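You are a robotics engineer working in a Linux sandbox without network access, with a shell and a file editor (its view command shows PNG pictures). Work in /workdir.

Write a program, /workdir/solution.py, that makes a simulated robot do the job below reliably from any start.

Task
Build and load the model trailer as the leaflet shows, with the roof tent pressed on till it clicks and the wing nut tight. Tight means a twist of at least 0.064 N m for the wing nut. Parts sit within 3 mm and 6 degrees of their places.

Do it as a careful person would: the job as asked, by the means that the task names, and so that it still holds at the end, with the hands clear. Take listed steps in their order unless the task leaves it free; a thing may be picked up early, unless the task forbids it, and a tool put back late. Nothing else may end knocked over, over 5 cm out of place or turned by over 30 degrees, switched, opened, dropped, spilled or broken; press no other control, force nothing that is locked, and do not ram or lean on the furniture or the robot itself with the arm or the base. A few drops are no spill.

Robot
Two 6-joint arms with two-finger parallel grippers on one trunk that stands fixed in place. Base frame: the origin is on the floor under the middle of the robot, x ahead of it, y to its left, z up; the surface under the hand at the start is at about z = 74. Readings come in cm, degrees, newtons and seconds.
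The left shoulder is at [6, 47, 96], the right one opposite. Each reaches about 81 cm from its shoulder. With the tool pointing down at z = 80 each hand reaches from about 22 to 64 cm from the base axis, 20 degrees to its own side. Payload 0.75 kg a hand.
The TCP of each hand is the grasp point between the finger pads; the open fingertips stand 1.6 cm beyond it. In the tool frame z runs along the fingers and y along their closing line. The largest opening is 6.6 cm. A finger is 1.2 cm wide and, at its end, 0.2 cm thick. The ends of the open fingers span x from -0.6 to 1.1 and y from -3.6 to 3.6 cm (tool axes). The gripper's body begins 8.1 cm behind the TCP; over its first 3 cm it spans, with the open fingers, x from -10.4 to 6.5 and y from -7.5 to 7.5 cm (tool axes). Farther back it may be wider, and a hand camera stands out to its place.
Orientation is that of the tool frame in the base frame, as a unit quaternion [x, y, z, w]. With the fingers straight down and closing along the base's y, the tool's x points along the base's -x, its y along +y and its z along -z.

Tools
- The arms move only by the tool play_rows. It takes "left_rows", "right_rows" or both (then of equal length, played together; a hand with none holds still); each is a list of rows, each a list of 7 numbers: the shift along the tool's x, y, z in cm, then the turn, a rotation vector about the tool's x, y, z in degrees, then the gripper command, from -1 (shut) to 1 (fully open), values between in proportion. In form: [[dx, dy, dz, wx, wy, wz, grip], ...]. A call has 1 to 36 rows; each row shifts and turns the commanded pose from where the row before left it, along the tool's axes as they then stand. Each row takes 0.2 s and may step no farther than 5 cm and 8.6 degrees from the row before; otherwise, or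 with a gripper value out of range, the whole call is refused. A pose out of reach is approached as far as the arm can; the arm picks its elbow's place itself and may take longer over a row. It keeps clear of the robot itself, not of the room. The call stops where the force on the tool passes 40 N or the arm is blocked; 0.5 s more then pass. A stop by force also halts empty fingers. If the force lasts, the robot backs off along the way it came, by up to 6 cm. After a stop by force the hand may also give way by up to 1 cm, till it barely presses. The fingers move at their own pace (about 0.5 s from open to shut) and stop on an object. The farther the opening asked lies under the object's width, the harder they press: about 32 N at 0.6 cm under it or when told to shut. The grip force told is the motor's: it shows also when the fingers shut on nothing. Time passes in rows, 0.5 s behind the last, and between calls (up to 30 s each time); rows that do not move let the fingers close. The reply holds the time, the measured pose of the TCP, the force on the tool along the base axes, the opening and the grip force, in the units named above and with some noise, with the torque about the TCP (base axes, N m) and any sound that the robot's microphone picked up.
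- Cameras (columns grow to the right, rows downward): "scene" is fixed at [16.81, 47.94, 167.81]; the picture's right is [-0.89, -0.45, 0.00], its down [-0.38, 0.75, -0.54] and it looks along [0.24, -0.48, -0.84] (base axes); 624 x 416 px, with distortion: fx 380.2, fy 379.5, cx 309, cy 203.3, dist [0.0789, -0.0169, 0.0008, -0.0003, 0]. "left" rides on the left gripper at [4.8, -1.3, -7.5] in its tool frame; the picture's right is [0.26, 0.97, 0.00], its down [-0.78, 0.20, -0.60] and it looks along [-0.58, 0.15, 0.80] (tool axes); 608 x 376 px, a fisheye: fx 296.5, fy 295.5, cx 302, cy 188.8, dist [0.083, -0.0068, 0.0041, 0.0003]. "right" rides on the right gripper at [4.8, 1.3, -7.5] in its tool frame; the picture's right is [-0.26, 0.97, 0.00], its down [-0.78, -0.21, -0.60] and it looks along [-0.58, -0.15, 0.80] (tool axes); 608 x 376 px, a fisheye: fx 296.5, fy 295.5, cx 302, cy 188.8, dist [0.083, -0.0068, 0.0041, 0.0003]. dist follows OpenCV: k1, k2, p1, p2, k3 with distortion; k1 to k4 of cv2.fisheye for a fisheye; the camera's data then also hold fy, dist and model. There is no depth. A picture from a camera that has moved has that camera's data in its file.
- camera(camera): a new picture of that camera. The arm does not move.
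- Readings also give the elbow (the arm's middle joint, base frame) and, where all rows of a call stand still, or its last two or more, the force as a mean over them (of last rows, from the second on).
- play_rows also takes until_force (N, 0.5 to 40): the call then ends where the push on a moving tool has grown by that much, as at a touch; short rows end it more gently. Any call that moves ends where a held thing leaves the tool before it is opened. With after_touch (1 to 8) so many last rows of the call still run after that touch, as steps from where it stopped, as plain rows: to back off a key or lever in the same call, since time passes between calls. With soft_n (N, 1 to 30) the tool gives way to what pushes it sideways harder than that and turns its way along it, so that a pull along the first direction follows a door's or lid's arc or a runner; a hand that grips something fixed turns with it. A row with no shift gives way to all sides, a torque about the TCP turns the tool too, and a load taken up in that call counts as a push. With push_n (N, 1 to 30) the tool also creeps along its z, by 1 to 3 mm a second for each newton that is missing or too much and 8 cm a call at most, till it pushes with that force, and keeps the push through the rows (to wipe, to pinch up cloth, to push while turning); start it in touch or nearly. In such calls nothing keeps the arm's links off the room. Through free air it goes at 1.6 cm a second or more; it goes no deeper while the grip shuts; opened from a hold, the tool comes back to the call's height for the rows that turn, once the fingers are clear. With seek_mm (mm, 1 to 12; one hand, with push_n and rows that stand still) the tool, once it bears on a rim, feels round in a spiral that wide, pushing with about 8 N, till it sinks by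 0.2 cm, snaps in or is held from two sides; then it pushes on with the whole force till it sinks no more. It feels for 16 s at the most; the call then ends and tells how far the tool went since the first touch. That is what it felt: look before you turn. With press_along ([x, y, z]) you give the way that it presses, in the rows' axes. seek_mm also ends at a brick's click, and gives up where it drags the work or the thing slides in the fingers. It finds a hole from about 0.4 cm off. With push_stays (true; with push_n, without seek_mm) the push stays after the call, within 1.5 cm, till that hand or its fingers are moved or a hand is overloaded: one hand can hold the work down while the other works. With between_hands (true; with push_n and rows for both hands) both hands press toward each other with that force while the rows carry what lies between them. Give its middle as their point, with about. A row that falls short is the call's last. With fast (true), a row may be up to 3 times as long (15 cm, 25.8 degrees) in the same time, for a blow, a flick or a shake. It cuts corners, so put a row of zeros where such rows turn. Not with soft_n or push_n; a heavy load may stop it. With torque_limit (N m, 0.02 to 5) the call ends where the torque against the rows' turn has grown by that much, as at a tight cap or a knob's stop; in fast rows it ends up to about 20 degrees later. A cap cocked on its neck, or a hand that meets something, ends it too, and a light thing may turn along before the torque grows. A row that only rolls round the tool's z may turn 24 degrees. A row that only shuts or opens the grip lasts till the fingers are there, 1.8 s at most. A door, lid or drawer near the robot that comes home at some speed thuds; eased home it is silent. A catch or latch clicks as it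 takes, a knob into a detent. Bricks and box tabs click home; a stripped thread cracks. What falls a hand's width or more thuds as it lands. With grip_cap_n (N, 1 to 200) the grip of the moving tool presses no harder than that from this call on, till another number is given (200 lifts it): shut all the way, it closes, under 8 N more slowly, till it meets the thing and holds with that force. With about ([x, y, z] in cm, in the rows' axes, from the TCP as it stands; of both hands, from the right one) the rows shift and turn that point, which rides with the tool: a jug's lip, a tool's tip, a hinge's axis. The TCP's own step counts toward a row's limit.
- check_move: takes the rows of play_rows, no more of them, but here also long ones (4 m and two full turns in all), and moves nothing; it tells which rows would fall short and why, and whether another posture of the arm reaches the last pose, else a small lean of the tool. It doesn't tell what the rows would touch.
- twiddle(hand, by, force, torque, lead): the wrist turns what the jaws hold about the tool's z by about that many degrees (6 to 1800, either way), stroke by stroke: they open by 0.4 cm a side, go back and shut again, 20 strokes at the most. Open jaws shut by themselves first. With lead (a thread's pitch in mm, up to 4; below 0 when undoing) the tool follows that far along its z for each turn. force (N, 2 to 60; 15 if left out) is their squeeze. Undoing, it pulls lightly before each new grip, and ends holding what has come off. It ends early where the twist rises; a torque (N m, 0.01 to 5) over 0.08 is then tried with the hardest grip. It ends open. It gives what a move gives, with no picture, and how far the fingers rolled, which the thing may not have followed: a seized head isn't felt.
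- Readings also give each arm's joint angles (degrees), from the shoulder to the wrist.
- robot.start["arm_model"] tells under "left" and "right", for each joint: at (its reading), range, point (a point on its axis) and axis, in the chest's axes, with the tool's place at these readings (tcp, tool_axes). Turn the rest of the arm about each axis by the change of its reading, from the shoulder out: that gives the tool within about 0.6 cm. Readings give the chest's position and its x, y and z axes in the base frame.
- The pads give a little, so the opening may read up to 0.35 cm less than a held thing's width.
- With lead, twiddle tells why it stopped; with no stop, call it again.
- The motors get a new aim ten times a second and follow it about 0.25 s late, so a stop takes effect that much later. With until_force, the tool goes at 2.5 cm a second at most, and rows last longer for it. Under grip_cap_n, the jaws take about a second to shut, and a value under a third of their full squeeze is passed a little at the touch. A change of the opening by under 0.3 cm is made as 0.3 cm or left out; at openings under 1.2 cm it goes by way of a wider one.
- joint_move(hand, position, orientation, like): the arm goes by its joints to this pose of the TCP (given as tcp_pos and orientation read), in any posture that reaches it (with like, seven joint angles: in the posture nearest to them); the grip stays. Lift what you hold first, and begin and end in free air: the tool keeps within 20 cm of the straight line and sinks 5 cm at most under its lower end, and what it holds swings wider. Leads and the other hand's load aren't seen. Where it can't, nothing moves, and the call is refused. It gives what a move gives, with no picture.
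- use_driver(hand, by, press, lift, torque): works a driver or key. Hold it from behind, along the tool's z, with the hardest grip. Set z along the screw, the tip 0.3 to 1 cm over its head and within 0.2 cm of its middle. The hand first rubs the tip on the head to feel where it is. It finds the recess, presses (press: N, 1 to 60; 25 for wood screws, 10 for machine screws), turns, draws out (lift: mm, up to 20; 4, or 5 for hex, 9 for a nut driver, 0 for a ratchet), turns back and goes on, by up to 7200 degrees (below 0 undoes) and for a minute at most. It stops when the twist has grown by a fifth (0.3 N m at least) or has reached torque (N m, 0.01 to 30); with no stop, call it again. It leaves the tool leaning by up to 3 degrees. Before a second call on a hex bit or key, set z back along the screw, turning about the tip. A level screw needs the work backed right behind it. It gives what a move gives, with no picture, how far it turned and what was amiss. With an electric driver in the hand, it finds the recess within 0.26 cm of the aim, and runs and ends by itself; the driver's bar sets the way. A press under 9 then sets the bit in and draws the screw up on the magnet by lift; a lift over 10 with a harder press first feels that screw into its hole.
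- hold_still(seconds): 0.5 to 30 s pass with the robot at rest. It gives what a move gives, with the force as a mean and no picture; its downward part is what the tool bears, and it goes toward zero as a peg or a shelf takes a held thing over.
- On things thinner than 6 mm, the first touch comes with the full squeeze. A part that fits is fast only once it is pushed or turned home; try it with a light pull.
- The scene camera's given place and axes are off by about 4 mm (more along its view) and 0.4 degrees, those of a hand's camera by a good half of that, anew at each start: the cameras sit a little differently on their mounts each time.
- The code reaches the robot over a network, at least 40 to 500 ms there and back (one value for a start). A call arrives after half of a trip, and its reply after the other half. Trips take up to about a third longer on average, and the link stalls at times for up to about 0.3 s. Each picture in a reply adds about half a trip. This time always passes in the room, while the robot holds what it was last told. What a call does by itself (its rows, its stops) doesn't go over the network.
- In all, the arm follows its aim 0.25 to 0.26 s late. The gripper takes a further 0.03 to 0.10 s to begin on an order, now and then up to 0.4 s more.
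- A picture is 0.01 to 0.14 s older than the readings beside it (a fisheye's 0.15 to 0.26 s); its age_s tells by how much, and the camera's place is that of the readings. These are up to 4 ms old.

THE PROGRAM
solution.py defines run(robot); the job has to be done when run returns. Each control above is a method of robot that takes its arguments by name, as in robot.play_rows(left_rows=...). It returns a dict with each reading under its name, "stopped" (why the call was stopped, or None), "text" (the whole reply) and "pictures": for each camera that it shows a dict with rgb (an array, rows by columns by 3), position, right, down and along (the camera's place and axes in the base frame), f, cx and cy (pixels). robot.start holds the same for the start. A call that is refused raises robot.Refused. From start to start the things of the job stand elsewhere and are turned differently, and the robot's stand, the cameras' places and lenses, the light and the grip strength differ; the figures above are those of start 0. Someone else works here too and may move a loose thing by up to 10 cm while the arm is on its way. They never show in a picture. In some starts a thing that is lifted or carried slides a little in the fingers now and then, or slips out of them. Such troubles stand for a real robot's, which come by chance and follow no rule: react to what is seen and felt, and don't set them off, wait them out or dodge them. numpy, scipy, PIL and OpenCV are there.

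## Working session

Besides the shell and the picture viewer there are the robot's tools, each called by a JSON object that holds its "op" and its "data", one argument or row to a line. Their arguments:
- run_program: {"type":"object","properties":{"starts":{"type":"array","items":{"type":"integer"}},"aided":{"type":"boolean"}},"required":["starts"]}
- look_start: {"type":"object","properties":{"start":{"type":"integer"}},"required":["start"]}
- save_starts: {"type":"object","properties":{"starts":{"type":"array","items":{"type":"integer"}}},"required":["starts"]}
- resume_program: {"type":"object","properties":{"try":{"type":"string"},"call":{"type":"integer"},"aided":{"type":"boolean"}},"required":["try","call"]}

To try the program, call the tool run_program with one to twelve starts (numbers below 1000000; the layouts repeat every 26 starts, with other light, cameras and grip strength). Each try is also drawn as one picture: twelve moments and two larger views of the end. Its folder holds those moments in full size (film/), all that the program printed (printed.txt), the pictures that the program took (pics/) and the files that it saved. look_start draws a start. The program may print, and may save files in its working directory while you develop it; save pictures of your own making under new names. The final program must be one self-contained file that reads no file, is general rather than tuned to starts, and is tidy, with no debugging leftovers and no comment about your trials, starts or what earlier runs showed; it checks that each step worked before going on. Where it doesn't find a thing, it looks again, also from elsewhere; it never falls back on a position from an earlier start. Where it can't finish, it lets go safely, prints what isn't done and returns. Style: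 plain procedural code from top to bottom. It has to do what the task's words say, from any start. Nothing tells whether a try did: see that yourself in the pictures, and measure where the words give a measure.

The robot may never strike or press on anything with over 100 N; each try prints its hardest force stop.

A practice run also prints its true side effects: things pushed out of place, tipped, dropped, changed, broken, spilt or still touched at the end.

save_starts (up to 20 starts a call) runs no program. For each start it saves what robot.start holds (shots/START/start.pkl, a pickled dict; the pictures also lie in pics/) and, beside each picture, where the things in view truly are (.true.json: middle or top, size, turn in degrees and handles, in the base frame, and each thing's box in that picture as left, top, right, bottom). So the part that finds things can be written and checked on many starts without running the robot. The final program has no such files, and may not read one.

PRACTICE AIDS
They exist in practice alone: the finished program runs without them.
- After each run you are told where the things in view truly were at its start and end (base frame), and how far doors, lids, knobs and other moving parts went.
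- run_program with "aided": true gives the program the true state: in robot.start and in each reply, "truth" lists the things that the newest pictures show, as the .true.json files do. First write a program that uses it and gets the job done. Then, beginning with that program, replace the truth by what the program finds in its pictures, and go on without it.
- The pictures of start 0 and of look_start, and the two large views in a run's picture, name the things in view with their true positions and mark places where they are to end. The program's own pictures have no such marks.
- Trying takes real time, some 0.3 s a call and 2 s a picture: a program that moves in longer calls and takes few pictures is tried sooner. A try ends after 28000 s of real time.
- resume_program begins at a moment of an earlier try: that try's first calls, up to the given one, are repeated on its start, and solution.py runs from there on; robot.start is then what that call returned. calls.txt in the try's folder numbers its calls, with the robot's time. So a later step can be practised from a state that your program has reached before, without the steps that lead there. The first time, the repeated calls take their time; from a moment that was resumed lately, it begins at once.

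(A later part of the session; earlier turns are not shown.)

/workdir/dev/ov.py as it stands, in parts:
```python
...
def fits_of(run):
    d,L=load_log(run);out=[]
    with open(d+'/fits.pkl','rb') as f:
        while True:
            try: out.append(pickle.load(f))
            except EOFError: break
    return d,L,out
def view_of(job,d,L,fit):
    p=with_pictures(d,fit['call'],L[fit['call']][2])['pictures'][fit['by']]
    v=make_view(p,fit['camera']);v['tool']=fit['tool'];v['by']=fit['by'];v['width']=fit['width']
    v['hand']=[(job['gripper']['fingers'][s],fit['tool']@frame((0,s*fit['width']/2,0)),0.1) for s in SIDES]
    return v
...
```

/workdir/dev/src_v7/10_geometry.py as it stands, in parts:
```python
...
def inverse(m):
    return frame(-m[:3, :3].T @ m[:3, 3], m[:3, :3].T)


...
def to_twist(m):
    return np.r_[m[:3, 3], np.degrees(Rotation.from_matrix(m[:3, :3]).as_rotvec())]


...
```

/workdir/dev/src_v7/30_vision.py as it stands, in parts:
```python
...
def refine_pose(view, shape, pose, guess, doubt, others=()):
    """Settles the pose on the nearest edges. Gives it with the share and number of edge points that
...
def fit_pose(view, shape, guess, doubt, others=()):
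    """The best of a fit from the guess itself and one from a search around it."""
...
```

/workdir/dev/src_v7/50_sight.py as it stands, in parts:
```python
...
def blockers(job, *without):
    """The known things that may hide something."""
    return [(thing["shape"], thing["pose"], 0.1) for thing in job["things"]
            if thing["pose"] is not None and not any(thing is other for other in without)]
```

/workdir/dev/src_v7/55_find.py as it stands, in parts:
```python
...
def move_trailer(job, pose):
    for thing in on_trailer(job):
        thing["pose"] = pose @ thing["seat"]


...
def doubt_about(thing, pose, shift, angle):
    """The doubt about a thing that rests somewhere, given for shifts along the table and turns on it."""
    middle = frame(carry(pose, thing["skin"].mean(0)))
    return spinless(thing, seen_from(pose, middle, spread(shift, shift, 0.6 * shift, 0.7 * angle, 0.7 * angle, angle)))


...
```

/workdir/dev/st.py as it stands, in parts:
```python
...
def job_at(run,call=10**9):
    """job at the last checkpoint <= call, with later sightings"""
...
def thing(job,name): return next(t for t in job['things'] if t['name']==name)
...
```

```bash
cd /workdir; cat src/30_vision.py src/50_sight.py; cat dev/tail.py
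```

```text
# ---------------------------------------------------------------------------------------------
# Fitting a shape to the edges in a picture.
# ---------------------------------------------------------------------------------------------


def make_view(picture, camera):
    """A picture with its gradients; camera is where it was taken from."""
    tone = np.sqrt((picture["rgb"].astype(np.float32) + 4) / 259)
    tone = cv2.GaussianBlur(tone, (0, 0), 0.6)
    gx, gy = cv2.Scharr(tone, -1, 1, 0) / 32, cv2.Scharr(tone, -1, 0, 1) / 32
    noise = float(np.percentile(np.sqrt((gx * gx + gy * gy).sum(2)), 30))
    return {"lens": picture, "camera": camera, "gx": gx, "gy": gy, "floor": max(0.005, 2.2 * noise), "hand": [],
            "counted": np.ones(gx.shape[:2], np.uint8)}


def in_picture(view, pixels, border=3):
    rows, columns = view["lens"]["rgb"].shape[:2]
    return ((pixels > border) & (pixels < np.array([columns, rows]) - 1 - border)).all(-1)


def hidden(points, eye, blockers):
    """Which points can't be seen from eye. Blockers are (shape, pose, margin)."""
    out, ranges = np.zeros(len(points), bool), np.linalg.norm(points - eye, axis=1)[:, None]
    rays = (points - eye) / ranges
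    for shape, pose, margin in blockers:
        middles = carry(pose, shape["middles"]) - eye
        along, radii = rays @ middles.T, shape["radii"] + abs(margin)
        grazed = ((middles**2).sum(1) - along**2 < radii**2) & (along < ranges + radii) & (along > -radii)
        start = (eye - pose[:3, 3]) @ pose[:3, :3]
        for k in np.flatnonzero(grazed.any(0)):
            near, planes = np.flatnonzero(grazed[:, k] & ~out), shape["planes"][k]
            rate = planes[:, :3] @ ((points[near] - eye) @ pose[:3, :3]).T
            rate[np.abs(rate) < 1e-9] = 1e-9
            t = (margin - planes[:, 3] - planes[:, :3] @ start)[:, None] / rate
            out[near] = np.where(rate < 0, t, 0).max(0, initial=0) < np.where(rate > 0, t, 1).min(0, initial=1)
    return out


def visible_edges(view, shape, pose, others=(), border=3):
    """Indices of the shape's edge points that show in the view."""
    eye = carry(inverse(pose), view["camera"][:3, 3])
    facing = np.einsum("nij,nj->ni", shape["normals"], unit(eye - shape["points"]))
    shown = np.where(shape["sharp"], facing.max(1) > 0.05, facing[:, 0] * facing[:, 1] < 0)
    local = carry(inverse(view["camera"]) @ pose, shape["points"])
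    index = np.flatnonzero(shown & (local[:, 2] > 0.5) & in_picture(view, to_pixels(view["lens"], local), border))
    blockers = [(shape, pose, -0.02), *view["hand"], *others]
    return index[~hidden(carry(pose, shape["points"][index]), view["camera"][:3, 3], blockers)]


def project_edges(view, shape, pose, index):
    """Pixels, edge normals and weights of edge points, and how the pixels move with the pose."""
    seen = inverse(view["camera"]) @ pose
    points = shape["points"][index]
    local = carry(seen, points)
    pixels = to_pixels(view["lens"], local)
    slide = np.stack([to_pixels(view["lens"], local + 1e-3 * seen[:3, k]) - pixels for k in range(3)], -1) / 1e-3
    along = np.einsum("nij,nj->ni", slide, shape["steps"][index])
    weights = np.minimum(1, np.linalg.norm(along, axis=1) / 4)
    motion = np.concatenate([slide, np.radians(np.cross(points[:, None], slide))], 2)
    return pixels, unit(along[:, ::-1] * [-1, 1]), weights, motion


def edge_peaks(view, pixels, normals, reach):
    """Offsets along each normal at which the picture has a like-running edge, and their clearness."""
    offsets = np.arange(-reach, reach + 0.1, 0.5)
    tangents = normals[:, ::-1] * [1, -1]
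    gx = gy = 0
    for side in (-1.2, 0, 1.2):
        at = (pixels + side * tangents)[:, None] + offsets[:, None] * normals[:, None]
        at = at.astype(np.float32)
        gx = gx + cv2.remap(view["gx"], at, None, cv2.INTER_CUBIC) / 3
        gy = gy + cv2.remap(view["gy"], at, None, cv2.INTER_CUBIC) / 3
    nx, ny = normals[:, 0, None, None], normals[:, 1, None, None]
    across, along = np.linalg.norm(gx * nx + gy * ny, axis=2), np.linalg.norm(gx * ny - gy * nx, axis=2)
    before, here, after = across[:, :-2], across[:, 1:-1], across[:, 2:]
    clear = np.clip((here - 0.6 * view["floor"]) / (2 * view["floor"]), 0, 1)
    clear *= (here >= before) & (here > after) & (along[:, 1:-1] < 0.5 * here)
    shift = 0.25 * (before - after) / np.minimum(before - 2 * here + after, -1e-9)
    return offsets[1:-1] + np.clip(shift, -0.25, 0.25), clear


def pull_to_peaks(places, clear, at, width):
    """For each edge point, the nearby peak that it is drawn to and how surely it belongs there."""
    pull = clear * np.exp(-0.5 * ((places - at[:, None]) / width) ** 2)
    total = pull.sum(1)
    return (pull * places).sum(1) / (total + 1e-9), total / (total + 0.15)


def best_guess(score, count, rounds):
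    """Searches the unit normal space for the highest score(samples, round)."""
    random = np.random.default_rng(0)
    samples = random.normal(size=(count, 6)) * np.linspace(0, 1.3, count)[:, None] ** 0.5
    for step in range(rounds):
        order = np.argsort(-score(samples, step))
        elite = samples[order[:count // 25]]
        fresh = elite[np.arange(count - len(elite)) % len(elite)]
        fresh = fresh + random.multivariate_normal(np.zeros(6), 0.2 * np.cov(elite.T) + 1e-5 * np.eye(6), len(fresh))
        samples = np.vstack([elite, fresh])
    return samples[0]


def edge_maps(view):
    """For each of eight edge directions, every pixel's distance from such an edge in eighths of a pixel."""
    if "maps" not in view:
        pick = (view["gx"] ** 2 + view["gy"] ** 2).argmax(2)[..., None]
        gx, gy = (np.take_along_axis(view[key], pick, 2)[..., 0] for key in ("gx", "gy"))
        scale = 100 / view["floor"]
        edges = cv2.Canny((gx * scale).astype(np.int16), (gy * scale).astype(np.int16), 70, 130, L2gradient=True)
        edges, angle = edges * view["counted"] > 0, np.arctan2(gy, gx)
        masks = [~(edges & (np.abs(np.cos(angle - k * np.pi / 8)) > 0.95)) for k in range(8)]
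        view["maps"] = np.array([cv2.convertScaleAbs(cv2.distanceTransform(mask.astype(np.uint8), cv2.DIST_L2, 3), alpha=8)
                                 for mask in masks])
    return view["maps"]


def nearness(view, pixels, normals, motion, moves, width):
    """For each move of a shape, how near each of its edge points then comes to a like-running edge."""
    maps, moves, motion = edge_maps(view), moves.astype(np.float32), motion.astype(np.float32)
    x, y = ((moves @ motion[:, k].T + (pixels[:, k] + 0.5).astype(np.float32)).astype(np.int32) for k in (0, 1))
    channel = np.round(np.arctan2(normals[:, 1], normals[:, 0]) * 8 / np.pi).astype(np.int32) % 8
    distance = maps.take((y + channel * maps.shape[1]) * maps.shape[2] + x, mode="clip") / np.float32(8 * width)
    return 1 / (1 + distance * distance)


def search_pose(view, shape, pose, doubt, others=()):
    """The pose within doubt (a covariance in the shape's frame) that best meets the picture's edges."""
    index = visible_edges(view, shape, pose, others)
    if len(index) < 10:
        return pose
    index = index[np.random.default_rng(0).permutation(len(index))[:260]]
    pixels, normals, weights, motion = project_edges(view, shape, pose, index)
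    root = np.linalg.cholesky(doubt + 1e-10 * np.eye(6))
    motion = motion @ root
    widths = np.geomspace(np.clip(np.sqrt((motion**2).sum(2).mean()) / 3, 1.5, 5), 1.0, 7)

    def score(samples, step):
        near = nearness(view, pixels, normals, motion, samples, widths[step])
        return near @ weights / weights.sum() - 0.004 * (samples**2).sum(1)

    return pose @ from_twist(root @ best_guess(score, 1250, len(widths)))


def refine_pose(view, shape, pose, guess, doubt, others=()):
    """Settles the pose on the nearest edges. Gives it with the share and number of edge points that
    found an edge, and the information (inverse covariance) that the picture holds about it."""
    prior = np.linalg.inv(doubt + 1e-10 * np.eye(6))
    fit = {"pose": pose, "match": 0.0, "count": 0.0, "info": np.zeros((6, 6)), "slope": np.zeros(6)}
    for widths in ((2.0, 1.6, 1.3, 1.0), (1.0, 0.8, 0.7, 0.7, 0.7)):
        index = visible_edges(view, shape, pose, others)
        if len(index) < 6:
            break
        pixels, normals, weights, motion = project_edges(view, shape, pose, index)
        weights = weights * np.maximum(1e-3, view["counted"][tuple(pixels.round().astype(int).T[::-1])])
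        rows = np.einsum("ni,nij->nj", normals, motion)
        places, clear = edge_peaks(view, pixels, normals, 6)
        strayed, move = to_twist(inverse(guess) @ pose), np.zeros(6)
        for width in widths:
            target, sure = pull_to_peaks(places, clear, rows @ move, width)
            weighted = rows.T * (weights * sure / (1.6 * width) ** 2)
            move = np.linalg.solve(weighted @ rows + prior, weighted @ target - prior @ strayed)
        pose = pose @ from_twist(move)
        hit = ((np.abs(places - (rows @ move)[:, None]) < 1.0) * np.minimum(1, 3 * clear)).max(1)
        fit = {"pose": pose, "match": hit @ weights / weights.sum(), "count": hit @ weights,
               "info": weighted @ rows, "slope": weighted @ (target - rows @ move)}
    return fit


def fit_pose(view, shape, guess, doubt, others=()):
    """The best of a fit from the guess itself and one from a search around it."""
    fits = [refine_pose(view, shape, pose, guess, doubt, others)
            for pose in (guess, search_pose(view, shape, guess, doubt, others))]
    prior = np.linalg.inv(doubt + 1e-10 * np.eye(6))
    for fit in fits:
        strayed = to_twist(inverse(guess) @ fit["pose"])
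        fit["strayed"] = float(np.sqrt(strayed @ prior @ strayed))
        fit["doubt"] = np.linalg.inv(fit["info"] + prior)
    return max(fits, key=lambda fit: fit["match"] - 0.003 * fit["strayed"] ** 2)


# ---------------------------------------------------------------------------------------------
# Looking: pictures from the hands, and the errors of the cameras and joints.
# ---------------------------------------------------------------------------------------------


def camera_frame(picture):
    axes = np.array([picture["right"], picture["down"], picture["along"]]).T
    return frame(picture["position"], Rotation.from_matrix(axes).as_matrix())


def seen_from(pose, origin, doubt):
    """A doubt given in the frame origin, as a doubt in the frame pose."""
    m = adjoint(inverse(pose) @ origin)
    return m @ doubt @ m.T


def measure_mount(job, hand, picture):
    """Where the camera truly sits on the tool, from how the open fingers show in its picture."""
    arm = job["arms"][hand]
    told = inverse(arm_pose(hand, arm["read"])) @ camera_frame(picture)
    marks = [(line + (0, side * arm["width"] / 2, 0), normal) for side in SIDES for line, normal in finger_model(side)[1]]
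    screens = [block(0, 0.1, 0, 0.1, -30, -29)]
    doubt = seen_from(np.eye(4), told, spread(0.17, 0.17, 0.3, 0.17, 0.17, 0.17))
    fit = fit_pose(make_view(picture, told), make_shape([], marks, screens, 0.1), np.eye(4), doubt)
    return inverse(fit["pose"]) @ told if fit["match"] > 0.5 else told


def finger_blockers(job, tool, width, margin):
    return [(job["gripper"]["fingers"][side], tool @ frame((0, side * width / 2, 0)), margin) for side in SIDES]


def holder_blockers(job, hand):
    tool = tool_pose(job, hand)
    return [(job["gripper"]["housing"], tool, 0), *finger_blockers(job, tool, job["arms"][hand]["width"], 0.3)]


def aim_view(job, view):
    """Sets a hand view's camera and fingers by the present calibration."""
    arm = job["arms"][view["by"]]
    view["tool"] = arm_pose(view["by"], view["read"] + arm["offsets"])
    view["camera"] = view["tool"] @ arm["mount"]
    view["hand"] = finger_blockers(job, view["tool"], view["width"], 0.1)
    return view


def take_view(job, hand):
    arm = job["arms"][hand]
    picture = job["robot"].camera(camera=hand)["pictures"][hand]
    view = aim_view(job, {**make_view(picture, None), "by": hand, "read": arm["read"], "width": arm["width"]})
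    view["hand"] += holder_blockers(job, other_hand(hand)) if job["arms"][other_hand(hand)]["load"] else []
    return view


def look_pose(job, hand, point, distance, yaw, lean=0.0, toward=0.0, lowest=0.0):
    """An easy pose near the wished one from which the point shows between the fingertips, or None."""
    mount = job["arms"][hand]["mount"]
    ahead = mount[:3, 3] + unit((-0.38, -0.08 * mount[1, 3], 1)) * distance
    wish = pointing(yaw, lean, toward)
    turns = np.array([pointing(yaw + more, tilt, bearing) for more in (0, -30, 30, -60, 60)
                      for tilt in range(0, 56, 5) for bearing in range(0, 360, 30)])
    poses = frame(point) @ turns @ frame(-ahead)
    change = np.arccos(np.clip((np.einsum("nij,ij->n", turns, wish) - 2) / 2, -1, 1))
    costs = np.where(poses[:, 2, 3] > lowest, strain(hand, poses) + 2 * change, np.inf)
    space, fingers = height_map(job), finger_points(job, WIDE_OPEN)
    for k in np.argsort(costs)[:60]:
        if costs[k] < np.inf and clearance(job, space, raised(poses[k], -2), fingers) == 3:
            return poses[k]
    return None


def find_board(picture, height):
    """The board's rough pose, from where the scene picture shows wood with plain table round it."""
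    cell, corner = 0.5, np.array([0, -80])
    x, y = np.meshgrid(corner[0] + cell * np.arange(220), corner[1] + cell * np.arange(320), indexing="ij")
    local = carry(inverse(camera_frame(picture)), np.stack([x, y, np.full(x.shape, height)], -1))
    ground = cv2.remap(picture["rgb"], to_pixels(picture, local).astype(np.float32), None, cv2.INTER_LINEAR) + 4.0
    warmth, light = np.log(ground[..., 0] / ground[..., 2]), ground.max(2)
    lit = light > 0.45 * np.percentile(light, 95)
    table, wood = np.percentile(warmth[lit], (20, 95))
    evidence = (np.clip((2 * warmth - table - wood) / (0.5 * (wood - table)), -1, 1) * lit).astype(np.float32)
    best = (-np.inf, None)
    u, v = np.meshgrid(*[cell * np.arange(-100, 101)] * 2, indexing="ij")
    for yaw in np.arange(-40, 40.1, 2):
        c, s = np.cos(np.radians(yaw)), np.sin(np.radians(yaw))
        beyond = np.maximum(np.abs(c * u + s * v) - BOARD_HALF[0], np.abs(c * v - s * u) - BOARD_HALF[1])
        pattern = np.select([beyond < -3, beyond < 0, beyond < 3], [0.3, 1, -1], 0).astype(np.float32)
        scores = cv2.filter2D(evidence, -1, pattern, borderType=cv2.BORDER_CONSTANT)
        at = np.unravel_index(scores.argmax(), scores.shape)
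        if scores[at] > best[0]:
            best = (scores[at], flat(x[at], y[at], height, yaw))
    return best[1]


def calibrate(job, sightings):
    """Finds the joint offsets and the poses of the board and trailer that agree best with all sightings."""
    def poses_of(values):
        return {"board": flat(*values[12:16]), "trailer": flat(*values[16:18], values[14] + DECK_HEIGHT, values[18])}

    def misfit(values):
        poses, out = poses_of(values), [values[:12] / np.tile((1, 1, 1, 3, 3, 3), 2), (values[12:] - first[12:]) / 10]
        for view, name, seen, weight in sightings:
            offsets = values[6:12] if view["by"] == "right" else values[:6]
            camera = arm_pose(view["by"], view["read"] + offsets) @ job["arms"][view["by"]]["mount"]
            miss = weight @ to_twist(inverse(camera @ seen) @ poses[name])
            out.append(miss / (1 + miss @ miss / 40) ** 0.25)
        return np.concatenate([*out, [(values[14] - TABLE_HEIGHT - BOARD_THICK) / 0.3]])

    board, trailer = job["board"]["pose"], job["trailer"]["pose"]
    first = np.r_[(*(job["arms"][hand]["offsets"] for hand in HANDS),
                   board[:3, 3], yaw_of(board), trailer[:2, 3], yaw_of(trailer))]
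    values = least_squares(misfit, first, max_nfev=12).x
    job["arms"]["left"]["offsets"], job["arms"]["right"]["offsets"] = values[:6], values[6:12]
    for name, pose in poses_of(values).items():
        job[name]["pose"] = pose


def wrist_doubt(view, pose, shift, angle):
    """The doubt about a thing's pose that comes from the arm which holds the camera."""
    return seen_from(pose, view["tool"] @ frame((0, 0, -HAND_LENGTH / 2)), spread(*[shift] * 3, *[angle] * 3))


def sighting(view, name, fit):
    """A thing's pose as the camera saw it, with the weight that this deserves."""
    noise = np.linalg.inv(fit["info"] / 6 + 1e-4 * np.eye(6)) + wrist_doubt(view, fit["pose"], 0.07, 0.12)
    return view, name, inverse(view["camera"]) @ fit["pose"], np.linalg.cholesky(np.linalg.inv(noise)).T


def blockers(job, *without):
    """The known things that may hide something."""
    return [(thing["shape"], thing["pose"], 0.1) for thing in job["things"]
            if thing["pose"] is not None and not any(thing is other for other in without)]




# ---- development harness (not part of the final program) ----
import pickle as _pickle, time as _time, traceback as _traceback
np.set_printoptions(suppress=True, linewidth=220, precision=2)
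_state = {"calls": 0, "t0": _time.time(), "robot": 0.0}


_trace_file = open("trace.txt", "a")


def trace(*items):
    print(f"[{_state['calls']}]", *(f"{x:.2f}" if isinstance(x, (float, np.floating)) else x for x in items), flush=True, file=_trace_file)


def _slim(reply):
    out = dict(reply)
    out["pictures"] = {k: {a: b for a, b in p.items() if a != "rgb"} for k, p in (reply.get("pictures") or {}).items()}
    return out


class _Log:
    def __init__(self, robot):
        self.robot, self.start, self.Refused = robot, robot.start, robot.Refused
        self.file = open("log.pkl", "wb")
        _pickle.dump(("start", {}, _slim(robot.start)), self.file)

    def __getattr__(self, name):
        def call(**arguments):
            t = _time.time()
            reply = getattr(self.robot, name)(**arguments)
            _state["robot"] += _time.time() - t
            _state["calls"] += 1
            _pickle.dump((name, arguments, {**_slim(reply), "real": _time.time() - t}), self.file)
            self.file.flush()
            if reply["stopped"] or "out of reach" in reply["text"] or "ound" in reply["text"].replace("round", ""):
                trace("NOTE", name, [line for line in reply["text"].split("\n") if not line.startswith(("left", "right", "chest", "time"))])
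            return reply
        return call


def shown(view, shape, fit, label):
    with open("fits.pkl", "ab") as f:
        _pickle.dump({"call": _state["calls"], "label": label, "by": view["by"], "camera": view["camera"], "tool": view["tool"], "width": view["width"],
                      "pose": fit["pose"], "match": fit["match"], "count": fit["count"],
                      "things": {t["name"]: (t["pose"], t["seat"]) for t in _state["job"]["things"]}}, f)


_new_job = new_job


def new_job(robot):
    _state["job"] = _new_job(robot)
    return _state["job"]


def checkpoint(job, label):
    kept = {k: v for k, v in job.items() if k not in ("robot", "gripper", "things", "board", "trailer", "reply", "lenses")}
    kept["arms"] = {h: {**a, "load": a["load"] and a["load"]["name"]} for h, a in job["arms"].items()}
    kept["poses"] = {t["name"]: (t["pose"], t["seat"]) for t in job["things"]}
    kept["label"] = label
    with open(f"ck_{_state['calls']}.pkl", "wb") as f:
        _pickle.dump(kept, f)
    trace("CHECKPOINT", label, "time", job["reply"]["time"], "real", _time.time() - _state["t0"])


_run = run


def run(robot):
    print("began", _time.strftime("%H:%M:%S"))
    try:
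        _run(_Log(robot))
    except Exception:
        print(_traceback.format_exc()[-400:]); trace(_traceback.format_exc())
    print("ended", _time.strftime("%H:%M:%S"), "calls", _state["calls"], "real", round(_time.time() - _state["t0"]), "in robot", round(_state["robot"]), "cpu", round(_time.process_time()))


def resumed(robot, run, call):
    """the job as it stood after this call of an earlier try"""
    import glob
    d = "/workdir/runs/" + run
    log = []
    with open(d + "/log.pkl", "rb") as f:
        while True:
            try: log.append(_pickle.load(f))
            except EOFError: break
    n = max(k for k in (int(p.split("_")[-1][:-4]) for p in glob.glob(d + "/ck_*.pkl")) if k <= call)
    kept = _pickle.load(open(f"{d}/ck_{n}.pkl", "rb"))
    global measure_mount
    measure_mount, start = lambda *a: None, robot.start
    robot.start = {**log[0][2]}
    job = new_job(robot)
    robot.start = start
    for p in job["lenses"].values():
        p["rgb"] = np.zeros((376, 608, 3), np.uint8)
    poses = kept.pop("poses")
    job.update(kept)
    for t in job["things"]:
        t["pose"], t["seat"] = poses[t["name"]]
    for a in job["arms"].values():
        a["load"] = a["load"] and next(t for t in job["things"] if t["name"] == a["load"])
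    for name, k, reply in log[1:call + 1]:
        if name != "camera":
            job["reply"] = reply
    for name, k, reply in log[n + 1:call + 1]:
        if name != "camera":
            for h in HANDS:
                for row in k.get(h + "_rows", []):
                    job["arms"][h]["aim"] = job["arms"][h]["aim"] @ from_twist(np.array(row[:6]))
                    job["arms"][h]["opening"] = 3.3 * (row[6] + 1)
            note_reply(job, reply)
    if call > n:
        with open(d + "/fits.pkl", "rb") as f:
            while True:
                try: fit = _pickle.load(f)
                except EOFError: break
                if n < fit["call"] <= call:
                    for t in job["things"]:
                        t["pose"], t["seat"] = fit["things"][t["name"]]
                        if fit["label"] == "load " + t["name"]:
                            job["arms"][fit["by"]].update(load=t, hold=inverse(fit["tool"]) @ fit["pose"], held=fit["width"], parked=False)
                    job["arms"][fit["by"]]["parked"] = False
    return job
```

```bash
cd /workdir/dev; python3 ov.py 030_start168 "[267,272]" 2 "(0,0,608,376)" 1; ls ../runs/030_start168/
```

```text
calls.txt
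ck_1017.pkl
ck_1078.pkl
ck_1121.pkl
ck_1155.pkl
ck_126.pkl
ck_1286.pkl
ck_245.pkl
ck_272.pkl
ck_315.pkl
ck_36.pkl
ck_364.pkl
ck_402.pkl
ck_448.pkl
ck_496.pkl
ck_532.pkl
ck_605.pkl
ck_782.pkl
ck_825.pkl
ck_894.pkl
film
film.png
fits.pkl
log.pkl
pics
printed.txt
solution.py
trace.txt
```

View /workdir/v/a.png

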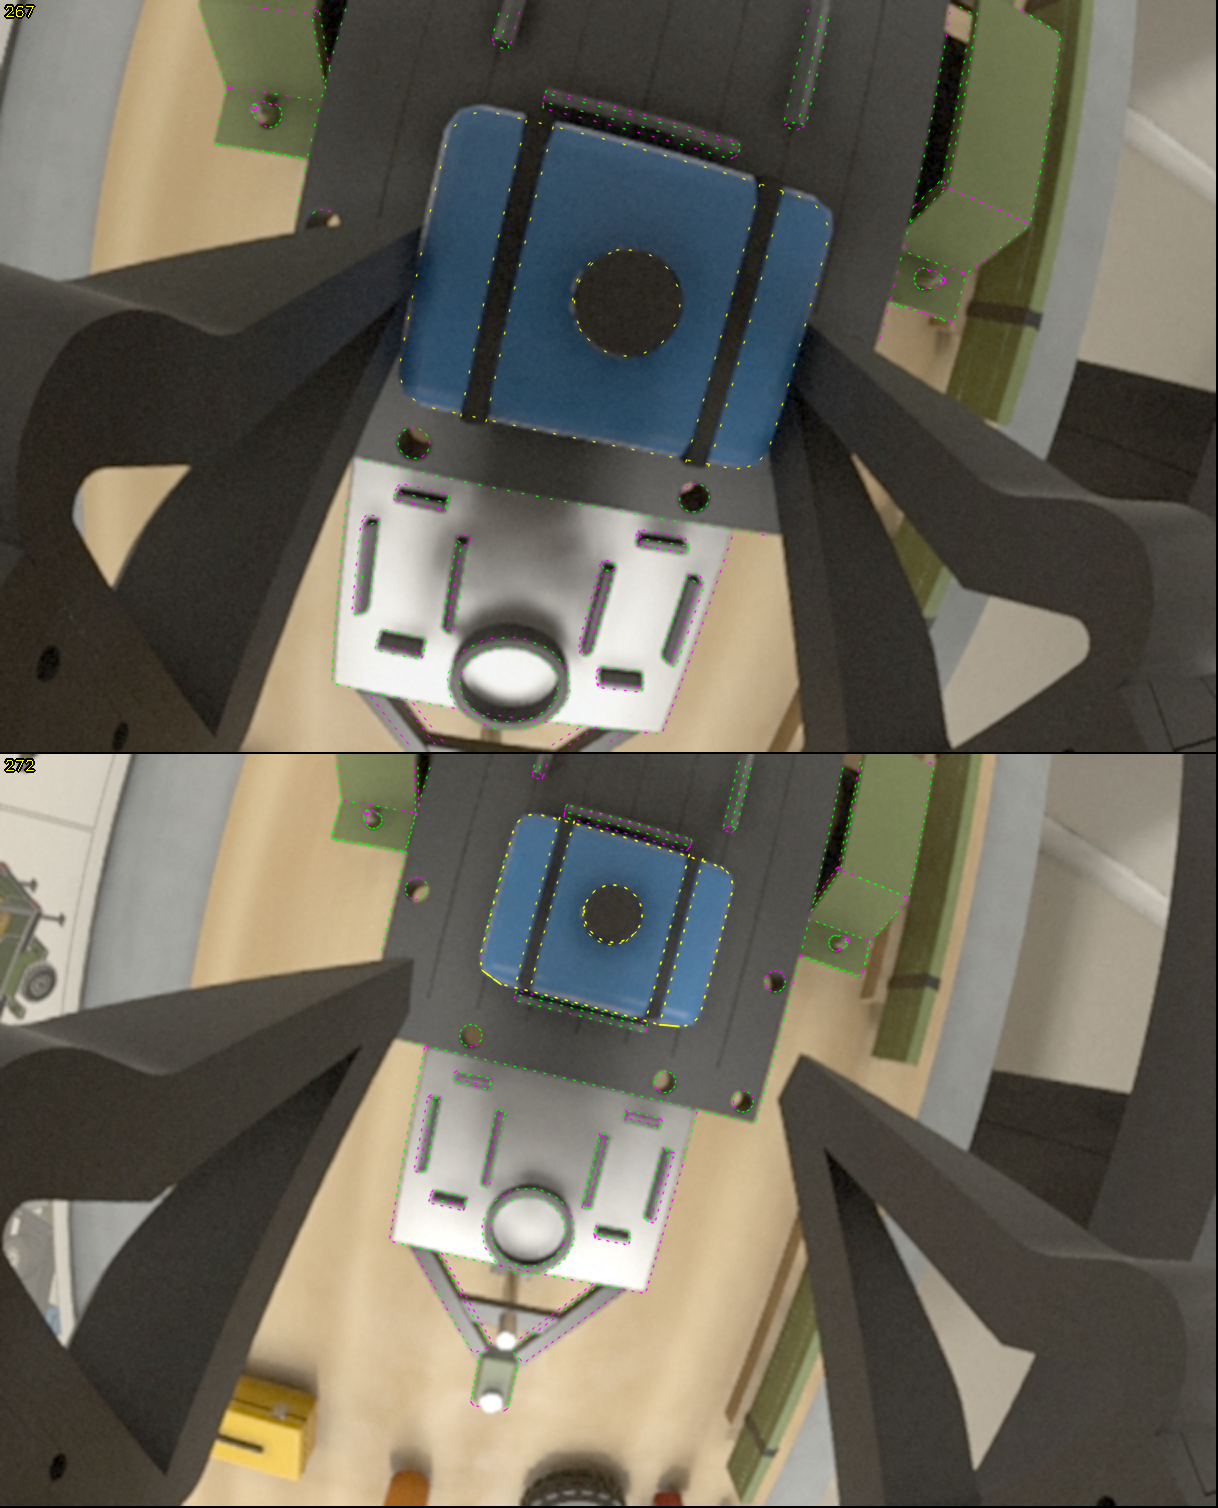

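```bash
cd /workdir/dev; cat > r1.py <<'EOF'
# refit seated parts in later views: python3 r1.py RUN "names" c0 c1 step
from ov import *
run=sys.argv[1];names=sys.argv[2].split(',');c0,c1,step=map(int,sys.argv[3:6])
d,L,F=fits_of(run);job=job_at(run,40);last=-99
for f in F:
    if f['label']!='trailer' or not c0<=f['call']<=c1 or f['call']<last+step: continue
    last=f['call'];v=view_of(job,d,L,f)
    for t in job['things']: t['pose'],t['seat']=f['things'][t['name']]
    move_trailer(job,f['pose'])
    for n in names:
        p=thing(job,n)
        if p['seat'] is None: continue
        g=p['pose'];fit=fit_pose(v,p['shape'],g,doubt_about(p,g,0.3,7),blockers(job,p))
        f0=refine_pose(v,p['shape'],g,g,doubt_about(p,g,0.04,0.5),blockers(job,p))
        if fit['count']>12: print(f['call'],f['by'],n,f"{f0['match']:.2f} -> {fit['match']:.2f}/{fit['count']:.0f}",to_twist(inverse(g)@fit['pose']),'sd',np.sqrt(np.diag(fit['doubt'])),'look',(inverse(g)@v['camera'])[:3,3],flush=True)
EOF
python3 r1.py 030_start168 "tank 1" 272 900 8
```

```text
303 right tank 1 0.90 -> 0.92/95 [ 0.07 -0.   -0.02 -0.49 -0.98 -0.53] sd [0.04 0.07 0.04 0.7  0.61 0.5 ] look [ -1.58 -10.12  13.6 ]
315 right tank 1 0.86 -> 0.85/135 [ 0.07 -0.   -0.03 -0.36 -1.03 -0.76] sd [0.03 0.05 0.05 0.81 0.55 0.39] look [-1.58 -9.72 18.  ]
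348 right tank 1 0.86 -> 0.85/120 [ 0.05  0.01 -0.05 -0.47 -0.6  -0.26] sd [0.02 0.06 0.03 0.6  0.35 0.32] look [  4.18 -12.45  13.55]
359 right tank 1 0.86 -> 0.87/70 [ 0.06 -0.11  0.03 -0.61  0.07 -0.12] sd [0.02 0.12 0.07 0.71 0.44 0.36] look [  4.31 -12.61  11.09]
377 left tank 1 0.75 -> 0.82/67 [ 0.06  0.05  0.11  0.05 -0.37 -0.49] sd [0.03 0.02 0.05 0.62 0.55 0.34] look [ 3.79  5.9  13.77]
397 left tank 1 0.75 -> 0.77/52 [ 0.06  0.03 -0.03  0.53 -0.88 -0.68] sd [0.04 0.02 0.06 0.65 0.91 0.35] look [ 3.95  5.7  11.93]
432 left tank 1 0.89 -> 0.87/140 [ 0.06  0.02 -0.01  0.5  -0.78  0.11] sd [0.04 0.03 0.04 0.42 0.45 0.3 ] look [-4.83  8.37 14.02]
443 left tank 1 0.88 -> 0.89/168 [ 0.03  0.03 -0.01  0.5  -0.56 -0.13] sd [0.02 0.02 0.02 0.32 0.22 0.19] look [-4.88  8.21 11.24]
459 left tank 1 0.92 -> 0.92/121 [ 0.07  0.03  0.06 -0.88 -0.46 -0.38] sd [0.02 0.05 0.03 0.57 0.28 0.25] look [ 3.54 10.66 13.06]
475 left tank 1 0.92 -> 0.93/99 [ 0.06  0.06  0.06 -0.39 -0.22 -0.48] sd [0.01 0.07 0.04 0.53 0.28 0.26] look [ 3.6  10.52 11.09]
483 right tank 1 0.91 -> 0.92/150 [ 0.06 -0.05  0.1   0.07 -0.11 -0.19] sd [0.03 0.03 0.06 0.64 0.44 0.36] look [ 4.27 -7.02 20.97]
496 left tank 1 0.90 -> 0.92/149 [ 0.07  0.02  0.01  0.03 -0.53 -0.32] sd [0.02 0.04 0.04 0.62 0.34 0.3 ] look [ 2.83 10.77 17.36]
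509 right tank 1 0.95 -> 0.95/119 [ 0.07 -0.03  0.08  0.03 -0.22 -0.33] sd [0.03 0.01 0.03 0.32 0.31 0.3 ] look [ 6.84 -2.51 14.47]
525 right tank 1 0.80 -> 0.87/104 [ 0.1   0.    0.07  0.41 -0.59 -0.81] sd [0.03 0.01 0.03 0.27 0.25 0.28] look [ 7.17 -2.76 11.55]
543 right tank 1 0.85 -> 0.87/56 [ 0.02 -0.02 -0.08 -0.27  0.01 -0.49] sd [0.04 0.02 0.09 0.48 0.61 0.29] look [-4.7  -3.57 14.74]
553 right tank 1 0.86 -> 0.88/59 [ 0.03 -0.01 -0.11 -0.4   0.11 -0.44] sd [0.04 0.02 0.14 0.39 0.71 0.25] look [-4.45 -3.44 12.78]
570 right tank 1 0.87 -> 0.88/55 [ 0.03 -0.01 -0.09 -0.56 -0.02 -0.4 ] sd [0.04 0.02 0.14 0.45 0.72 0.27] look [-4.44 -3.66 12.76]
584 right tank 1 0.88 -> 0.90/58 [ 0.04 -0.01 -0.11 -0.61  0.17 -0.57] sd [0.04 0.02 0.14 0.41 0.74 0.26] look [-4.3  -3.54 12.78]
592 left tank 1 0.80 -> 0.79/114 [ 0.08  0.02 -0.01 -0.08 -0.88  0.04] sd [0.13 0.04 0.08 0.55 0.47 0.47] look [-17.42   6.7   14.99]
605 right tank 1 0.78 -> 0.92/17 [-0.08 -0.07 -0.   -0.36  1.7   0.01] sd [0.09 0.08 0.18 4.4  2.72 1.15] look [-3.99 -5.45 18.49]
617 right tank 1 0.90 -> 0.92/112 [ 0.06 -0.08  0.03 -1.16 -0.45 -0.39] sd [0.04 0.04 0.03 0.73 0.64 0.26] look [ 1.64  2.31 14.92]
640 right tank 1 0.81 -> 0.84/90 [ 0.13 -0.09  0.1  -1.37 -1.62  0.63] sd [0.04 0.03 0.03 0.54 0.58 0.26] look [ 2.65  1.38 12.38]
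662 right tank 1 0.75 -> 0.92/102 [ 0.16 -0.08  0.09 -1.26 -2.07  0.4 ] sd [0.04 0.03 0.03 0.5  0.54 0.24] look [ 2.75  1.83 12.36]
685 right tank 1 0.77 -> 0.95/104 [ 0.16 -0.07  0.08 -1.22 -2.09  0.28] sd [0.04 0.03 0.03 0.5  0.52 0.25] look [ 3.09  1.75 12.25]
694 right tank 1 0.79 -> 0.90/106 [ 0.16 -0.06  0.08 -1.26 -2.    0.24] sd [0.04 0.03 0.03 0.5  0.51 0.25] look [ 3.4   1.94 12.6 ]
710 right tank 1 0.25 -> 0.80/85 [  0.04   0.1    0.49 -13.05  -1.08  -0.38] sd [0.04 0.03 0.03 0.56 0.61 0.29] look [ 2.99  1.9  12.46]
732 right tank 1 0.59 -> 0.78/79 [ 0.09 -0.39  0.08 -5.64  0.24  0.33] sd [0.04 0.03 0.03 0.64 0.56 0.3 ] look [ 4.14  1.17 12.19]
755 right tank 1 0.49 -> 0.88/94 [ 0.22 -0.49  0.34 -7.52 -2.36  0.21] sd [0.04 0.03 0.03 0.51 0.51 0.27] look [ 4.02  2.3  11.97]
775 right tank 1 0.35 -> 0.94/90 [ 0.18 -0.54  0.33 -8.19 -1.87  0.42] sd [0.04 0.03 0.02 0.53 0.5  0.24] look [ 3.65  2.63 11.  ]
794 right tank 1 0.51 -> 0.90/36 [ 0.28 -0.17  0.11 -3.84 -2.45 -2.3 ] sd [0.11 0.18 0.11 2.55 1.18 1.68] look [ -4.64 -13.7   13.5 ]
806 right tank 1 0.76 -> 1.00/17 [ 0.08 -0.27  0.06 -2.03 -0.17 -0.79] sd [0.05 0.19 0.14 4.18 1.68 1.85] look [ -4.69 -13.73  11.71]
836 right tank 1 0.86 -> 0.95/128 [ 0.06 -0.5   0.33 -7.17 -0.44 -0.02] sd [0.02 0.07 0.06 1.26 0.45 0.37] look [ 2.7   2.38 21.51]
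854 right tank 1 0.75 -> 0.94/122 [ 0.07 -0.54  0.33 -7.87 -0.53  0.14] sd [0.02 0.06 0.06 1.08 0.42 0.36] look [ 3.08  2.48 19.95]
873 right tank 1 0.66 -> 0.92/122 [ 0.07 -0.54  0.32 -8.1  -0.54  0.13] sd [0.02 0.06 0.05 1.08 0.42 0.36] look [ 2.9   2.76 19.87]
881 left tank 1 0.45 -> 0.87/79 [-0.05 -0.47  0.18 -6.19  1.23 -1.26] sd [0.09 0.09 0.06 0.82 0.66 0.61] look [16.   14.94 14.04]
894 right tank 1 0.81 -> 0.95/126 [ 0.08 -0.47  0.4  -6.95 -0.95  0.05] sd [0.07 0.07 0.07 1.39 1.13 0.37] look [ 1.41  2.49 23.11]
```

```bash
cd /workdir/dev; python3 r1.py 030_start160 "can 1,can 2" 514 1280 16
```

```text
530 left can 2 0.25 -> 0.81/53 [-0.4  -0.04  0.16  0.68 10.27  0.7 ] sd [0.03 0.03 0.06 0.44 0.44 0.57] look [-3.95  4.23 11.66]
551 left can 2 0.22 -> 0.90/47 [-0.36 -0.07  0.11  0.68  9.9   0.66] sd [0.03 0.03 0.07 0.52 0.57 0.7 ] look [-4.52  4.26 10.98]
574 left can 2 0.30 -> 0.79/39 [-0.39 -0.04  0.19  0.49  9.99  0.06] sd [0.03 0.03 0.07 0.57 0.61 0.69] look [-4.48  4.28 10.41]
595 left can 2 0.52 -> 0.85/59 [-0.32 -0.06  0.24 -1.03  7.07  0.98] sd [0.02 0.02 0.06 0.28 0.45 0.45] look [ 3.33 -1.15 13.36]
612 left can 1 0.78 -> 0.77/44 [-0.07  0.06  0.02  1.22  1.28 -0.76] sd [0.07 0.08 0.1  1.07 1.01 1.05] look [-3.28  5.79 17.4 ]
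612 left can 2 0.58 -> 0.85/47 [-0.15  0.01  0.28  0.25  4.31  0.81] sd [0.03 0.05 0.1  0.72 0.59 0.64] look [ 3.28 -0.39 17.4 ]
771 right can 1 0.79 -> 0.83/62 [-0.    0.01 -0.05  0.48  0.8   0.05] sd [0.04 0.02 0.08 0.28 0.72 0.44] look [ 4.77  0.91 14.35]
771 right can 2 0.35 -> 0.81/29 [-0.17 -0.12  0.03 -1.56  7.31 -0.24] sd [0.13 0.04 0.15 0.6  1.62 0.91] look [-4.77  4.49 14.35]
798 right can 1 0.67 -> 0.71/24 [ 0.08  0.02 -0.03  0.75 -0.78  0.12] sd [0.26 0.13 0.1  1.79 1.88 1.46] look [23.51  7.65 14.32]
818 right can 1 0.90 -> 0.89/35 [-0.01 -0.06  0.   -0.59  0.46  0.6 ] sd [0.23 0.09 0.13 1.14 1.75 1.3 ] look [22.21  7.2  18.31]
836 right can 2 0.54 -> 0.91/54 [-0.24 -0.1   0.07 -1.28  7.32  0.71] sd [0.1  0.05 0.14 0.55 1.45 1.03] look [-4.25  6.11 22.25]
861 right can 2 0.45 -> 0.85/55 [-0.27 -0.09  0.09 -1.15  7.56  0.94] sd [0.08 0.04 0.12 0.49 1.19 0.87] look [-4.43  5.74 19.67]
881 right can 1 0.64 -> 0.83/44 [-0.03  0.04  0.01  1.72  0.39 -1.55] sd [0.1  0.05 0.16 0.64 1.5  1.08] look [ 3.64 -4.22 24.23]
881 right can 2 0.37 -> 0.88/51 [-0.31 -0.13  0.03 -1.31  8.2   1.34] sd [0.08 0.07 0.14 0.79 1.16 1.32] look [-3.64  9.62 24.23]
918 left can 2 0.35 -> 0.58/21 [-0.11  0.09 -0.14 -1.18  0.97 -1.39] sd [0.17 0.27 0.09 2.61 2.1  5.79] look [-11.75  20.22  11.09]
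1097 left can 2 0.48 -> 0.79/38 [ 0.11 -0.05 -0.04 -0.51  1.34  4.69] sd [0.1  0.08 0.16 1.02 2.   1.68] look [ 1.88  8.84 28.29]
1274 right can 2 0.44 -> 0.80/13 [ 0.01  0.01  0.01 -1.47  2.67  0.74] sd [0.23 0.22 0.16 2.81 4.04 4.67] look [-16.28   7.59  27.93]
```

```bash
cd /workdir/runs; awk '/CHECKPOINT 10 /,/CHECKPOINT 11 /' 030_start168/trace.txt | grep -v "^   try" | grep -v "trailer\|carrier" | cut -c1-200 | head -150
```

```text
[605] CHECKPOINT 10 time 979.20 real 1570.18
[605] stand 0 1.95 1.95
[605]   plan 2.03 [0] 0
[605] MOVE end 2 right True 0.56 lean 10.00 10.00 [-2.2   0.    3.37] [46.05 -0.73 81.01] 979.20
[607]    stock 0.81 609.77 [ 0.05  0.06  0.04 -0.04 -0.5   0.09]
[607]    sight end 2 0.81 73.98 [ 0.    0.01  0.   -0.13  0.   -0.04]
[610]    stock 0.76 510.13 [ 0.02 -0.02  0.04  0.09 -0.04  0.12]
[610]    sight end 2 0.79 88.41 [ 0.    0.01  0.   -0.32  0.01 -0.03]
[612]    in [-0.08 -0.09 -0.04  0.15 -0.2   0.28]
[613]    shut 0.48 0.56 33.10
[617]    load end 2 0.86 42.97 [ 0.   -0.03  0.04  0.53  0.25  0.08]
[619]   POST 32 4.37 0.0008850127302075724 [-0.2  -0.75 -0.63] 13.92
[622]    load end 2 0.79 38.28 [-0.07 -0.06 -0.04  0.28  0.36 -0.13]
[623]    across True 0.79 96.81 [  0.54  -0.04   0.58  -2.25 -11.12  -0.65]
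[623]   over 1.55 [  0.42   0.07   2.19  -1.3  -11.13  -1.01]
[637]   ready 4 1.01 [-0.67 -0.76  1.31  0.06 -0.04  0.1 ]
[638]   lowered 0.88 [-0.66 -0.74  1.31  0.12 -0.09  0.2 ] [5.4, 2.8, 7.5]
[639]   lowered 0.37 [-0.61 -0.65  1.25  0.43 -0.23  0.35] [5.9, 3.3, 13.8]
[640]    load end 2 0.90 42.82 [-0.14  0.06  0.17  1.71 -1.68 -0.58]
[641]    across False 0.85 90.81 [ 0.14 -0.09  0.21 -2.06 -1.45 -0.24]
[641]   in? 0.94 1.24 [-0.43 -0.81  1.22 -0.63 -0.29 -0.21]
[641]   MISSED end 2 False
[645]    load end 2 0.87 39.15 [-0.08  0.03  0.1   0.51 -0.79 -0.21]
[646]    across False 0.87 103.15 [ 0.12 -0.    0.15 -0.07 -0.8  -0.37]
[646]   over 1.55 [-0.45 -0.53  1.4   0.37 -0.04 -0.92]
[659]   ready 4 0.73 [-0.53 -0.5   1.26 -0.16  0.18 -0.03]
[660]   lowered 0.88 [-0.46 -0.46  1.21  0.1  -0.06 -0.09] [5.4, 4.2, 8.6]
[661]   lowered 0.37 [-0.3  -0.05  1.21  0.89 -0.51  0.06] [-8.4, -11.0, 9.1]
[662]    load end 2 0.90 40.34 [-0.12 -0.02  0.16  1.66 -1.57 -0.59]
[663]    across False 0.84 91.41 [ 0.14 -0.04  0.1  -2.05 -1.39 -0.47]
[663]   in? 0.26 1.25 [-0.25 -0.12  1.22  0.98 -0.57 -0.13]
[663]   MISSED end 2 False
[667]    load end 2 0.86 41.12 [-0.11  0.05  0.11  0.39 -1.76 -0.2 ]
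[668]    across False 0.83 89.87 [ 0.17 -0.03  0.2  -0.26 -2.32 -0.57]
[668]   over 1.55 [-0.91 -0.26  1.23  0.18 -0.39  0.27]
[682]   ready 4 1.10 [-0.64 -0.89  1.16 -0.09  0.14  0.07]
[683]   lowered 0.88 [-0.75 -0.98  1.17 -0.12  0.29  0.03] [-9.5, -10.1, 0.4]
[684]   lowered 0.37 [-0.4  -0.53  1.15  0.69 -0.42 -0.15] [-8.7, -9.8, 3.5]
[685]    load end 2 0.87 39.04 [-0.08  0.01  0.13  0.23 -0.86 -0.52]
[686]    across False 0.79 92.15 [ 0.13 -0.01  0.16 -0.57 -1.13 -0.51]
[686]   in? 0.28 1.21 [ 0.04 -0.17  1.18  0.49 -0.66 -2.18]
[686]   MISSED end 2 False
[690]   POST 37 6.11 0.0 [ 0.55 -0.55 -0.63] 18.87
[694]    load end 2 0.86 40.71 [-0.09  0.02  0.13  1.    1.13 -0.6 ]
[695]    across False 0.71 79.61 [ 0.06  0.07  0.22  1.3  -1.48  0.31]
[695]   over 1.55 [ 0.08 -0.17  1.67  1.55 -2.07 -0.15]
[708]   ready 4 1.44 [-1.07 -0.97  1.62  0.27 -0.09  0.05]
[709]   lowered 0.88 [-1.05 -0.5   1.57  0.81 -0.61  0.52] [9.1, 9.3, 14.2]
[710]    load end 2 0.79 38.28 [-0.03  0.01  0.09  0.48 -2.18 -0.08]
[711]    across False 0.69 80.52 [ 0.1   0.01  0.25  0.35 -2.46 -0.16]
[711]   in? 0.77 1.70 [-0.65 -0.43  1.66  0.94 -0.9  -0.47]
[711]   MISSED end 2 False
[715]    load end 2 0.88 41.15 [-0.   -0.    0.12 -0.33 -1.9   0.15]
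[716]    across False 0.67 74.04 [ 0.08 -0.03  0.18 -0.51 -2.59 -0.14]
[716]   over 1.55 [-0.52 -1.01  1.2   0.01 -0.08 -1.88]
[730]   ready 4 1.10 [-1.01 -0.46  1.19  0.29 -0.11  0.03]
[731]   lowered 0.88 [-0.03 -1.18  1.39  0.4  -0.62 -0.82] [-6.3, -6.1, 0.6]
[732]    load end 2 0.83 27.70 [-0.01  0.02  0.09 -0.85 -2.16  0.23]
[733]    across False 0.73 85.49 [ 0.06 -0.01  0.09  0.22 -2.23 -0.67]
[733]   in? 1.50 1.43 [ 0.43 -1.27  1.38 -0.59 -0.94 -2.89]
[733]   MISSED end 2 False
[737]    load end 2 0.85 40.43 [ 0.02 -0.    0.04 -0.83 -1.57 -0.74]
[738]    across False 0.75 93.13 [ 0.04 -0.02  0.21  0.32 -1.75 -0.4 ]
[738]   over 1.55 [-0.16 -0.61  1.73 -0.33  0.07 -0.46]
[752]   ready 4 0.48 [-0.23 -0.4   1.4   0.24 -0.11 -0.38]
[753]   lowered 0.88 [ 0.09 -0.09  1.2   0.03  0.02  0.01] [-8.5, -11.3, 1.4]
[754]   lowered 0.37 [ 0.2   0.04  1.16  0.19 -0.21 -0.06] [4.7, 3.9, 13.1]
[755]    load end 2 0.86 41.18 [ 0.02 -0.    0.14 -0.74 -2.23 -0.39]
[756]    across False 0.73 75.83 [ 0.03  0.03  0.07  0.69 -1.21 -0.2 ]
[756]   in? 0.23 1.21 [ 0.23 -0.03  1.21  0.02  0.11  0.39]
[756]   MISSED end 2 False
[759]    load end 2 0.83 39.20 [-0.04 -0.03  0.1   1.06 -2.69 -0.51]
[760]    across False 0.73 79.52 [ 0.08 -0.03  0.21  0.29 -2.03 -0.55]
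[760]   over 1.55 [-0.01  0.1   1.44  1.17  0.56 -0.16]
[771]   ready 3 0.07 [-0.06 -0.03  1.6   0.14  0.07  0.17]
[772]   lowered 0.88 [ 0.03  0.05  0.53 -0.01  0.25  0.15] [-8.2, -10.9, -0.3]
[773]   lowered 0.37 [ 0.08  0.09  0.48 -0.12  0.18  0.02] [7.8, 8.1, -1.3]
[774]   lowered -0.15 [ 0.04  0.11  0.14 -0.04 -0.03  0.11] [7.5, 10.6, 4.2]
[775]    load end 2 0.84 26.23 [-0.01 -0.    0.09 -0.75 -1.78 -0.23]
[776]    across False 0.73 62.87 [ 0.08 -0.06  0.12 -1.12 -2.43 -0.47]
[776]   in? 0.02 0.21 [-0.02  0.04  0.18 -1.64 -0.65 -0.2 ]
[782]    sight end 2 0.82 62.42 [ 0.1  -0.02 -0.05  0.44 -0.64  0.03]
[782]    sight end 2 0.85 53.20 [ 0.    0.13 -0.02  0.61 -0.63 -0.11]
[782]   seated? 0.85 0.09 [ 0.    0.13 -0.02  0.61 -0.63 -0.11]
[782] CHECKPOINT 11 time 1210.60 real 1865.83
```

```bash
cd /workdir/dev; python3 ov.py 030_start160 "[507,514,527,530]" 2 "(100,0,520,376)" 2; python3 r1.py 030_start160 "can 2" 508 531 1
```

```text
527 left can 2 0.38 -> 0.77/61 [-0.41 -0.02  0.2  -0.31  9.35  0.89] sd [0.03 0.02 0.05 0.34 0.46 0.53] look [-3.58  4.26 13.44]
530 left can 2 0.25 -> 0.81/53 [-0.4  -0.04  0.16  0.68 10.27  0.7 ] sd [0.03 0.03 0.06 0.44 0.44 0.57] look [-3.95  4.23 11.66]
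```

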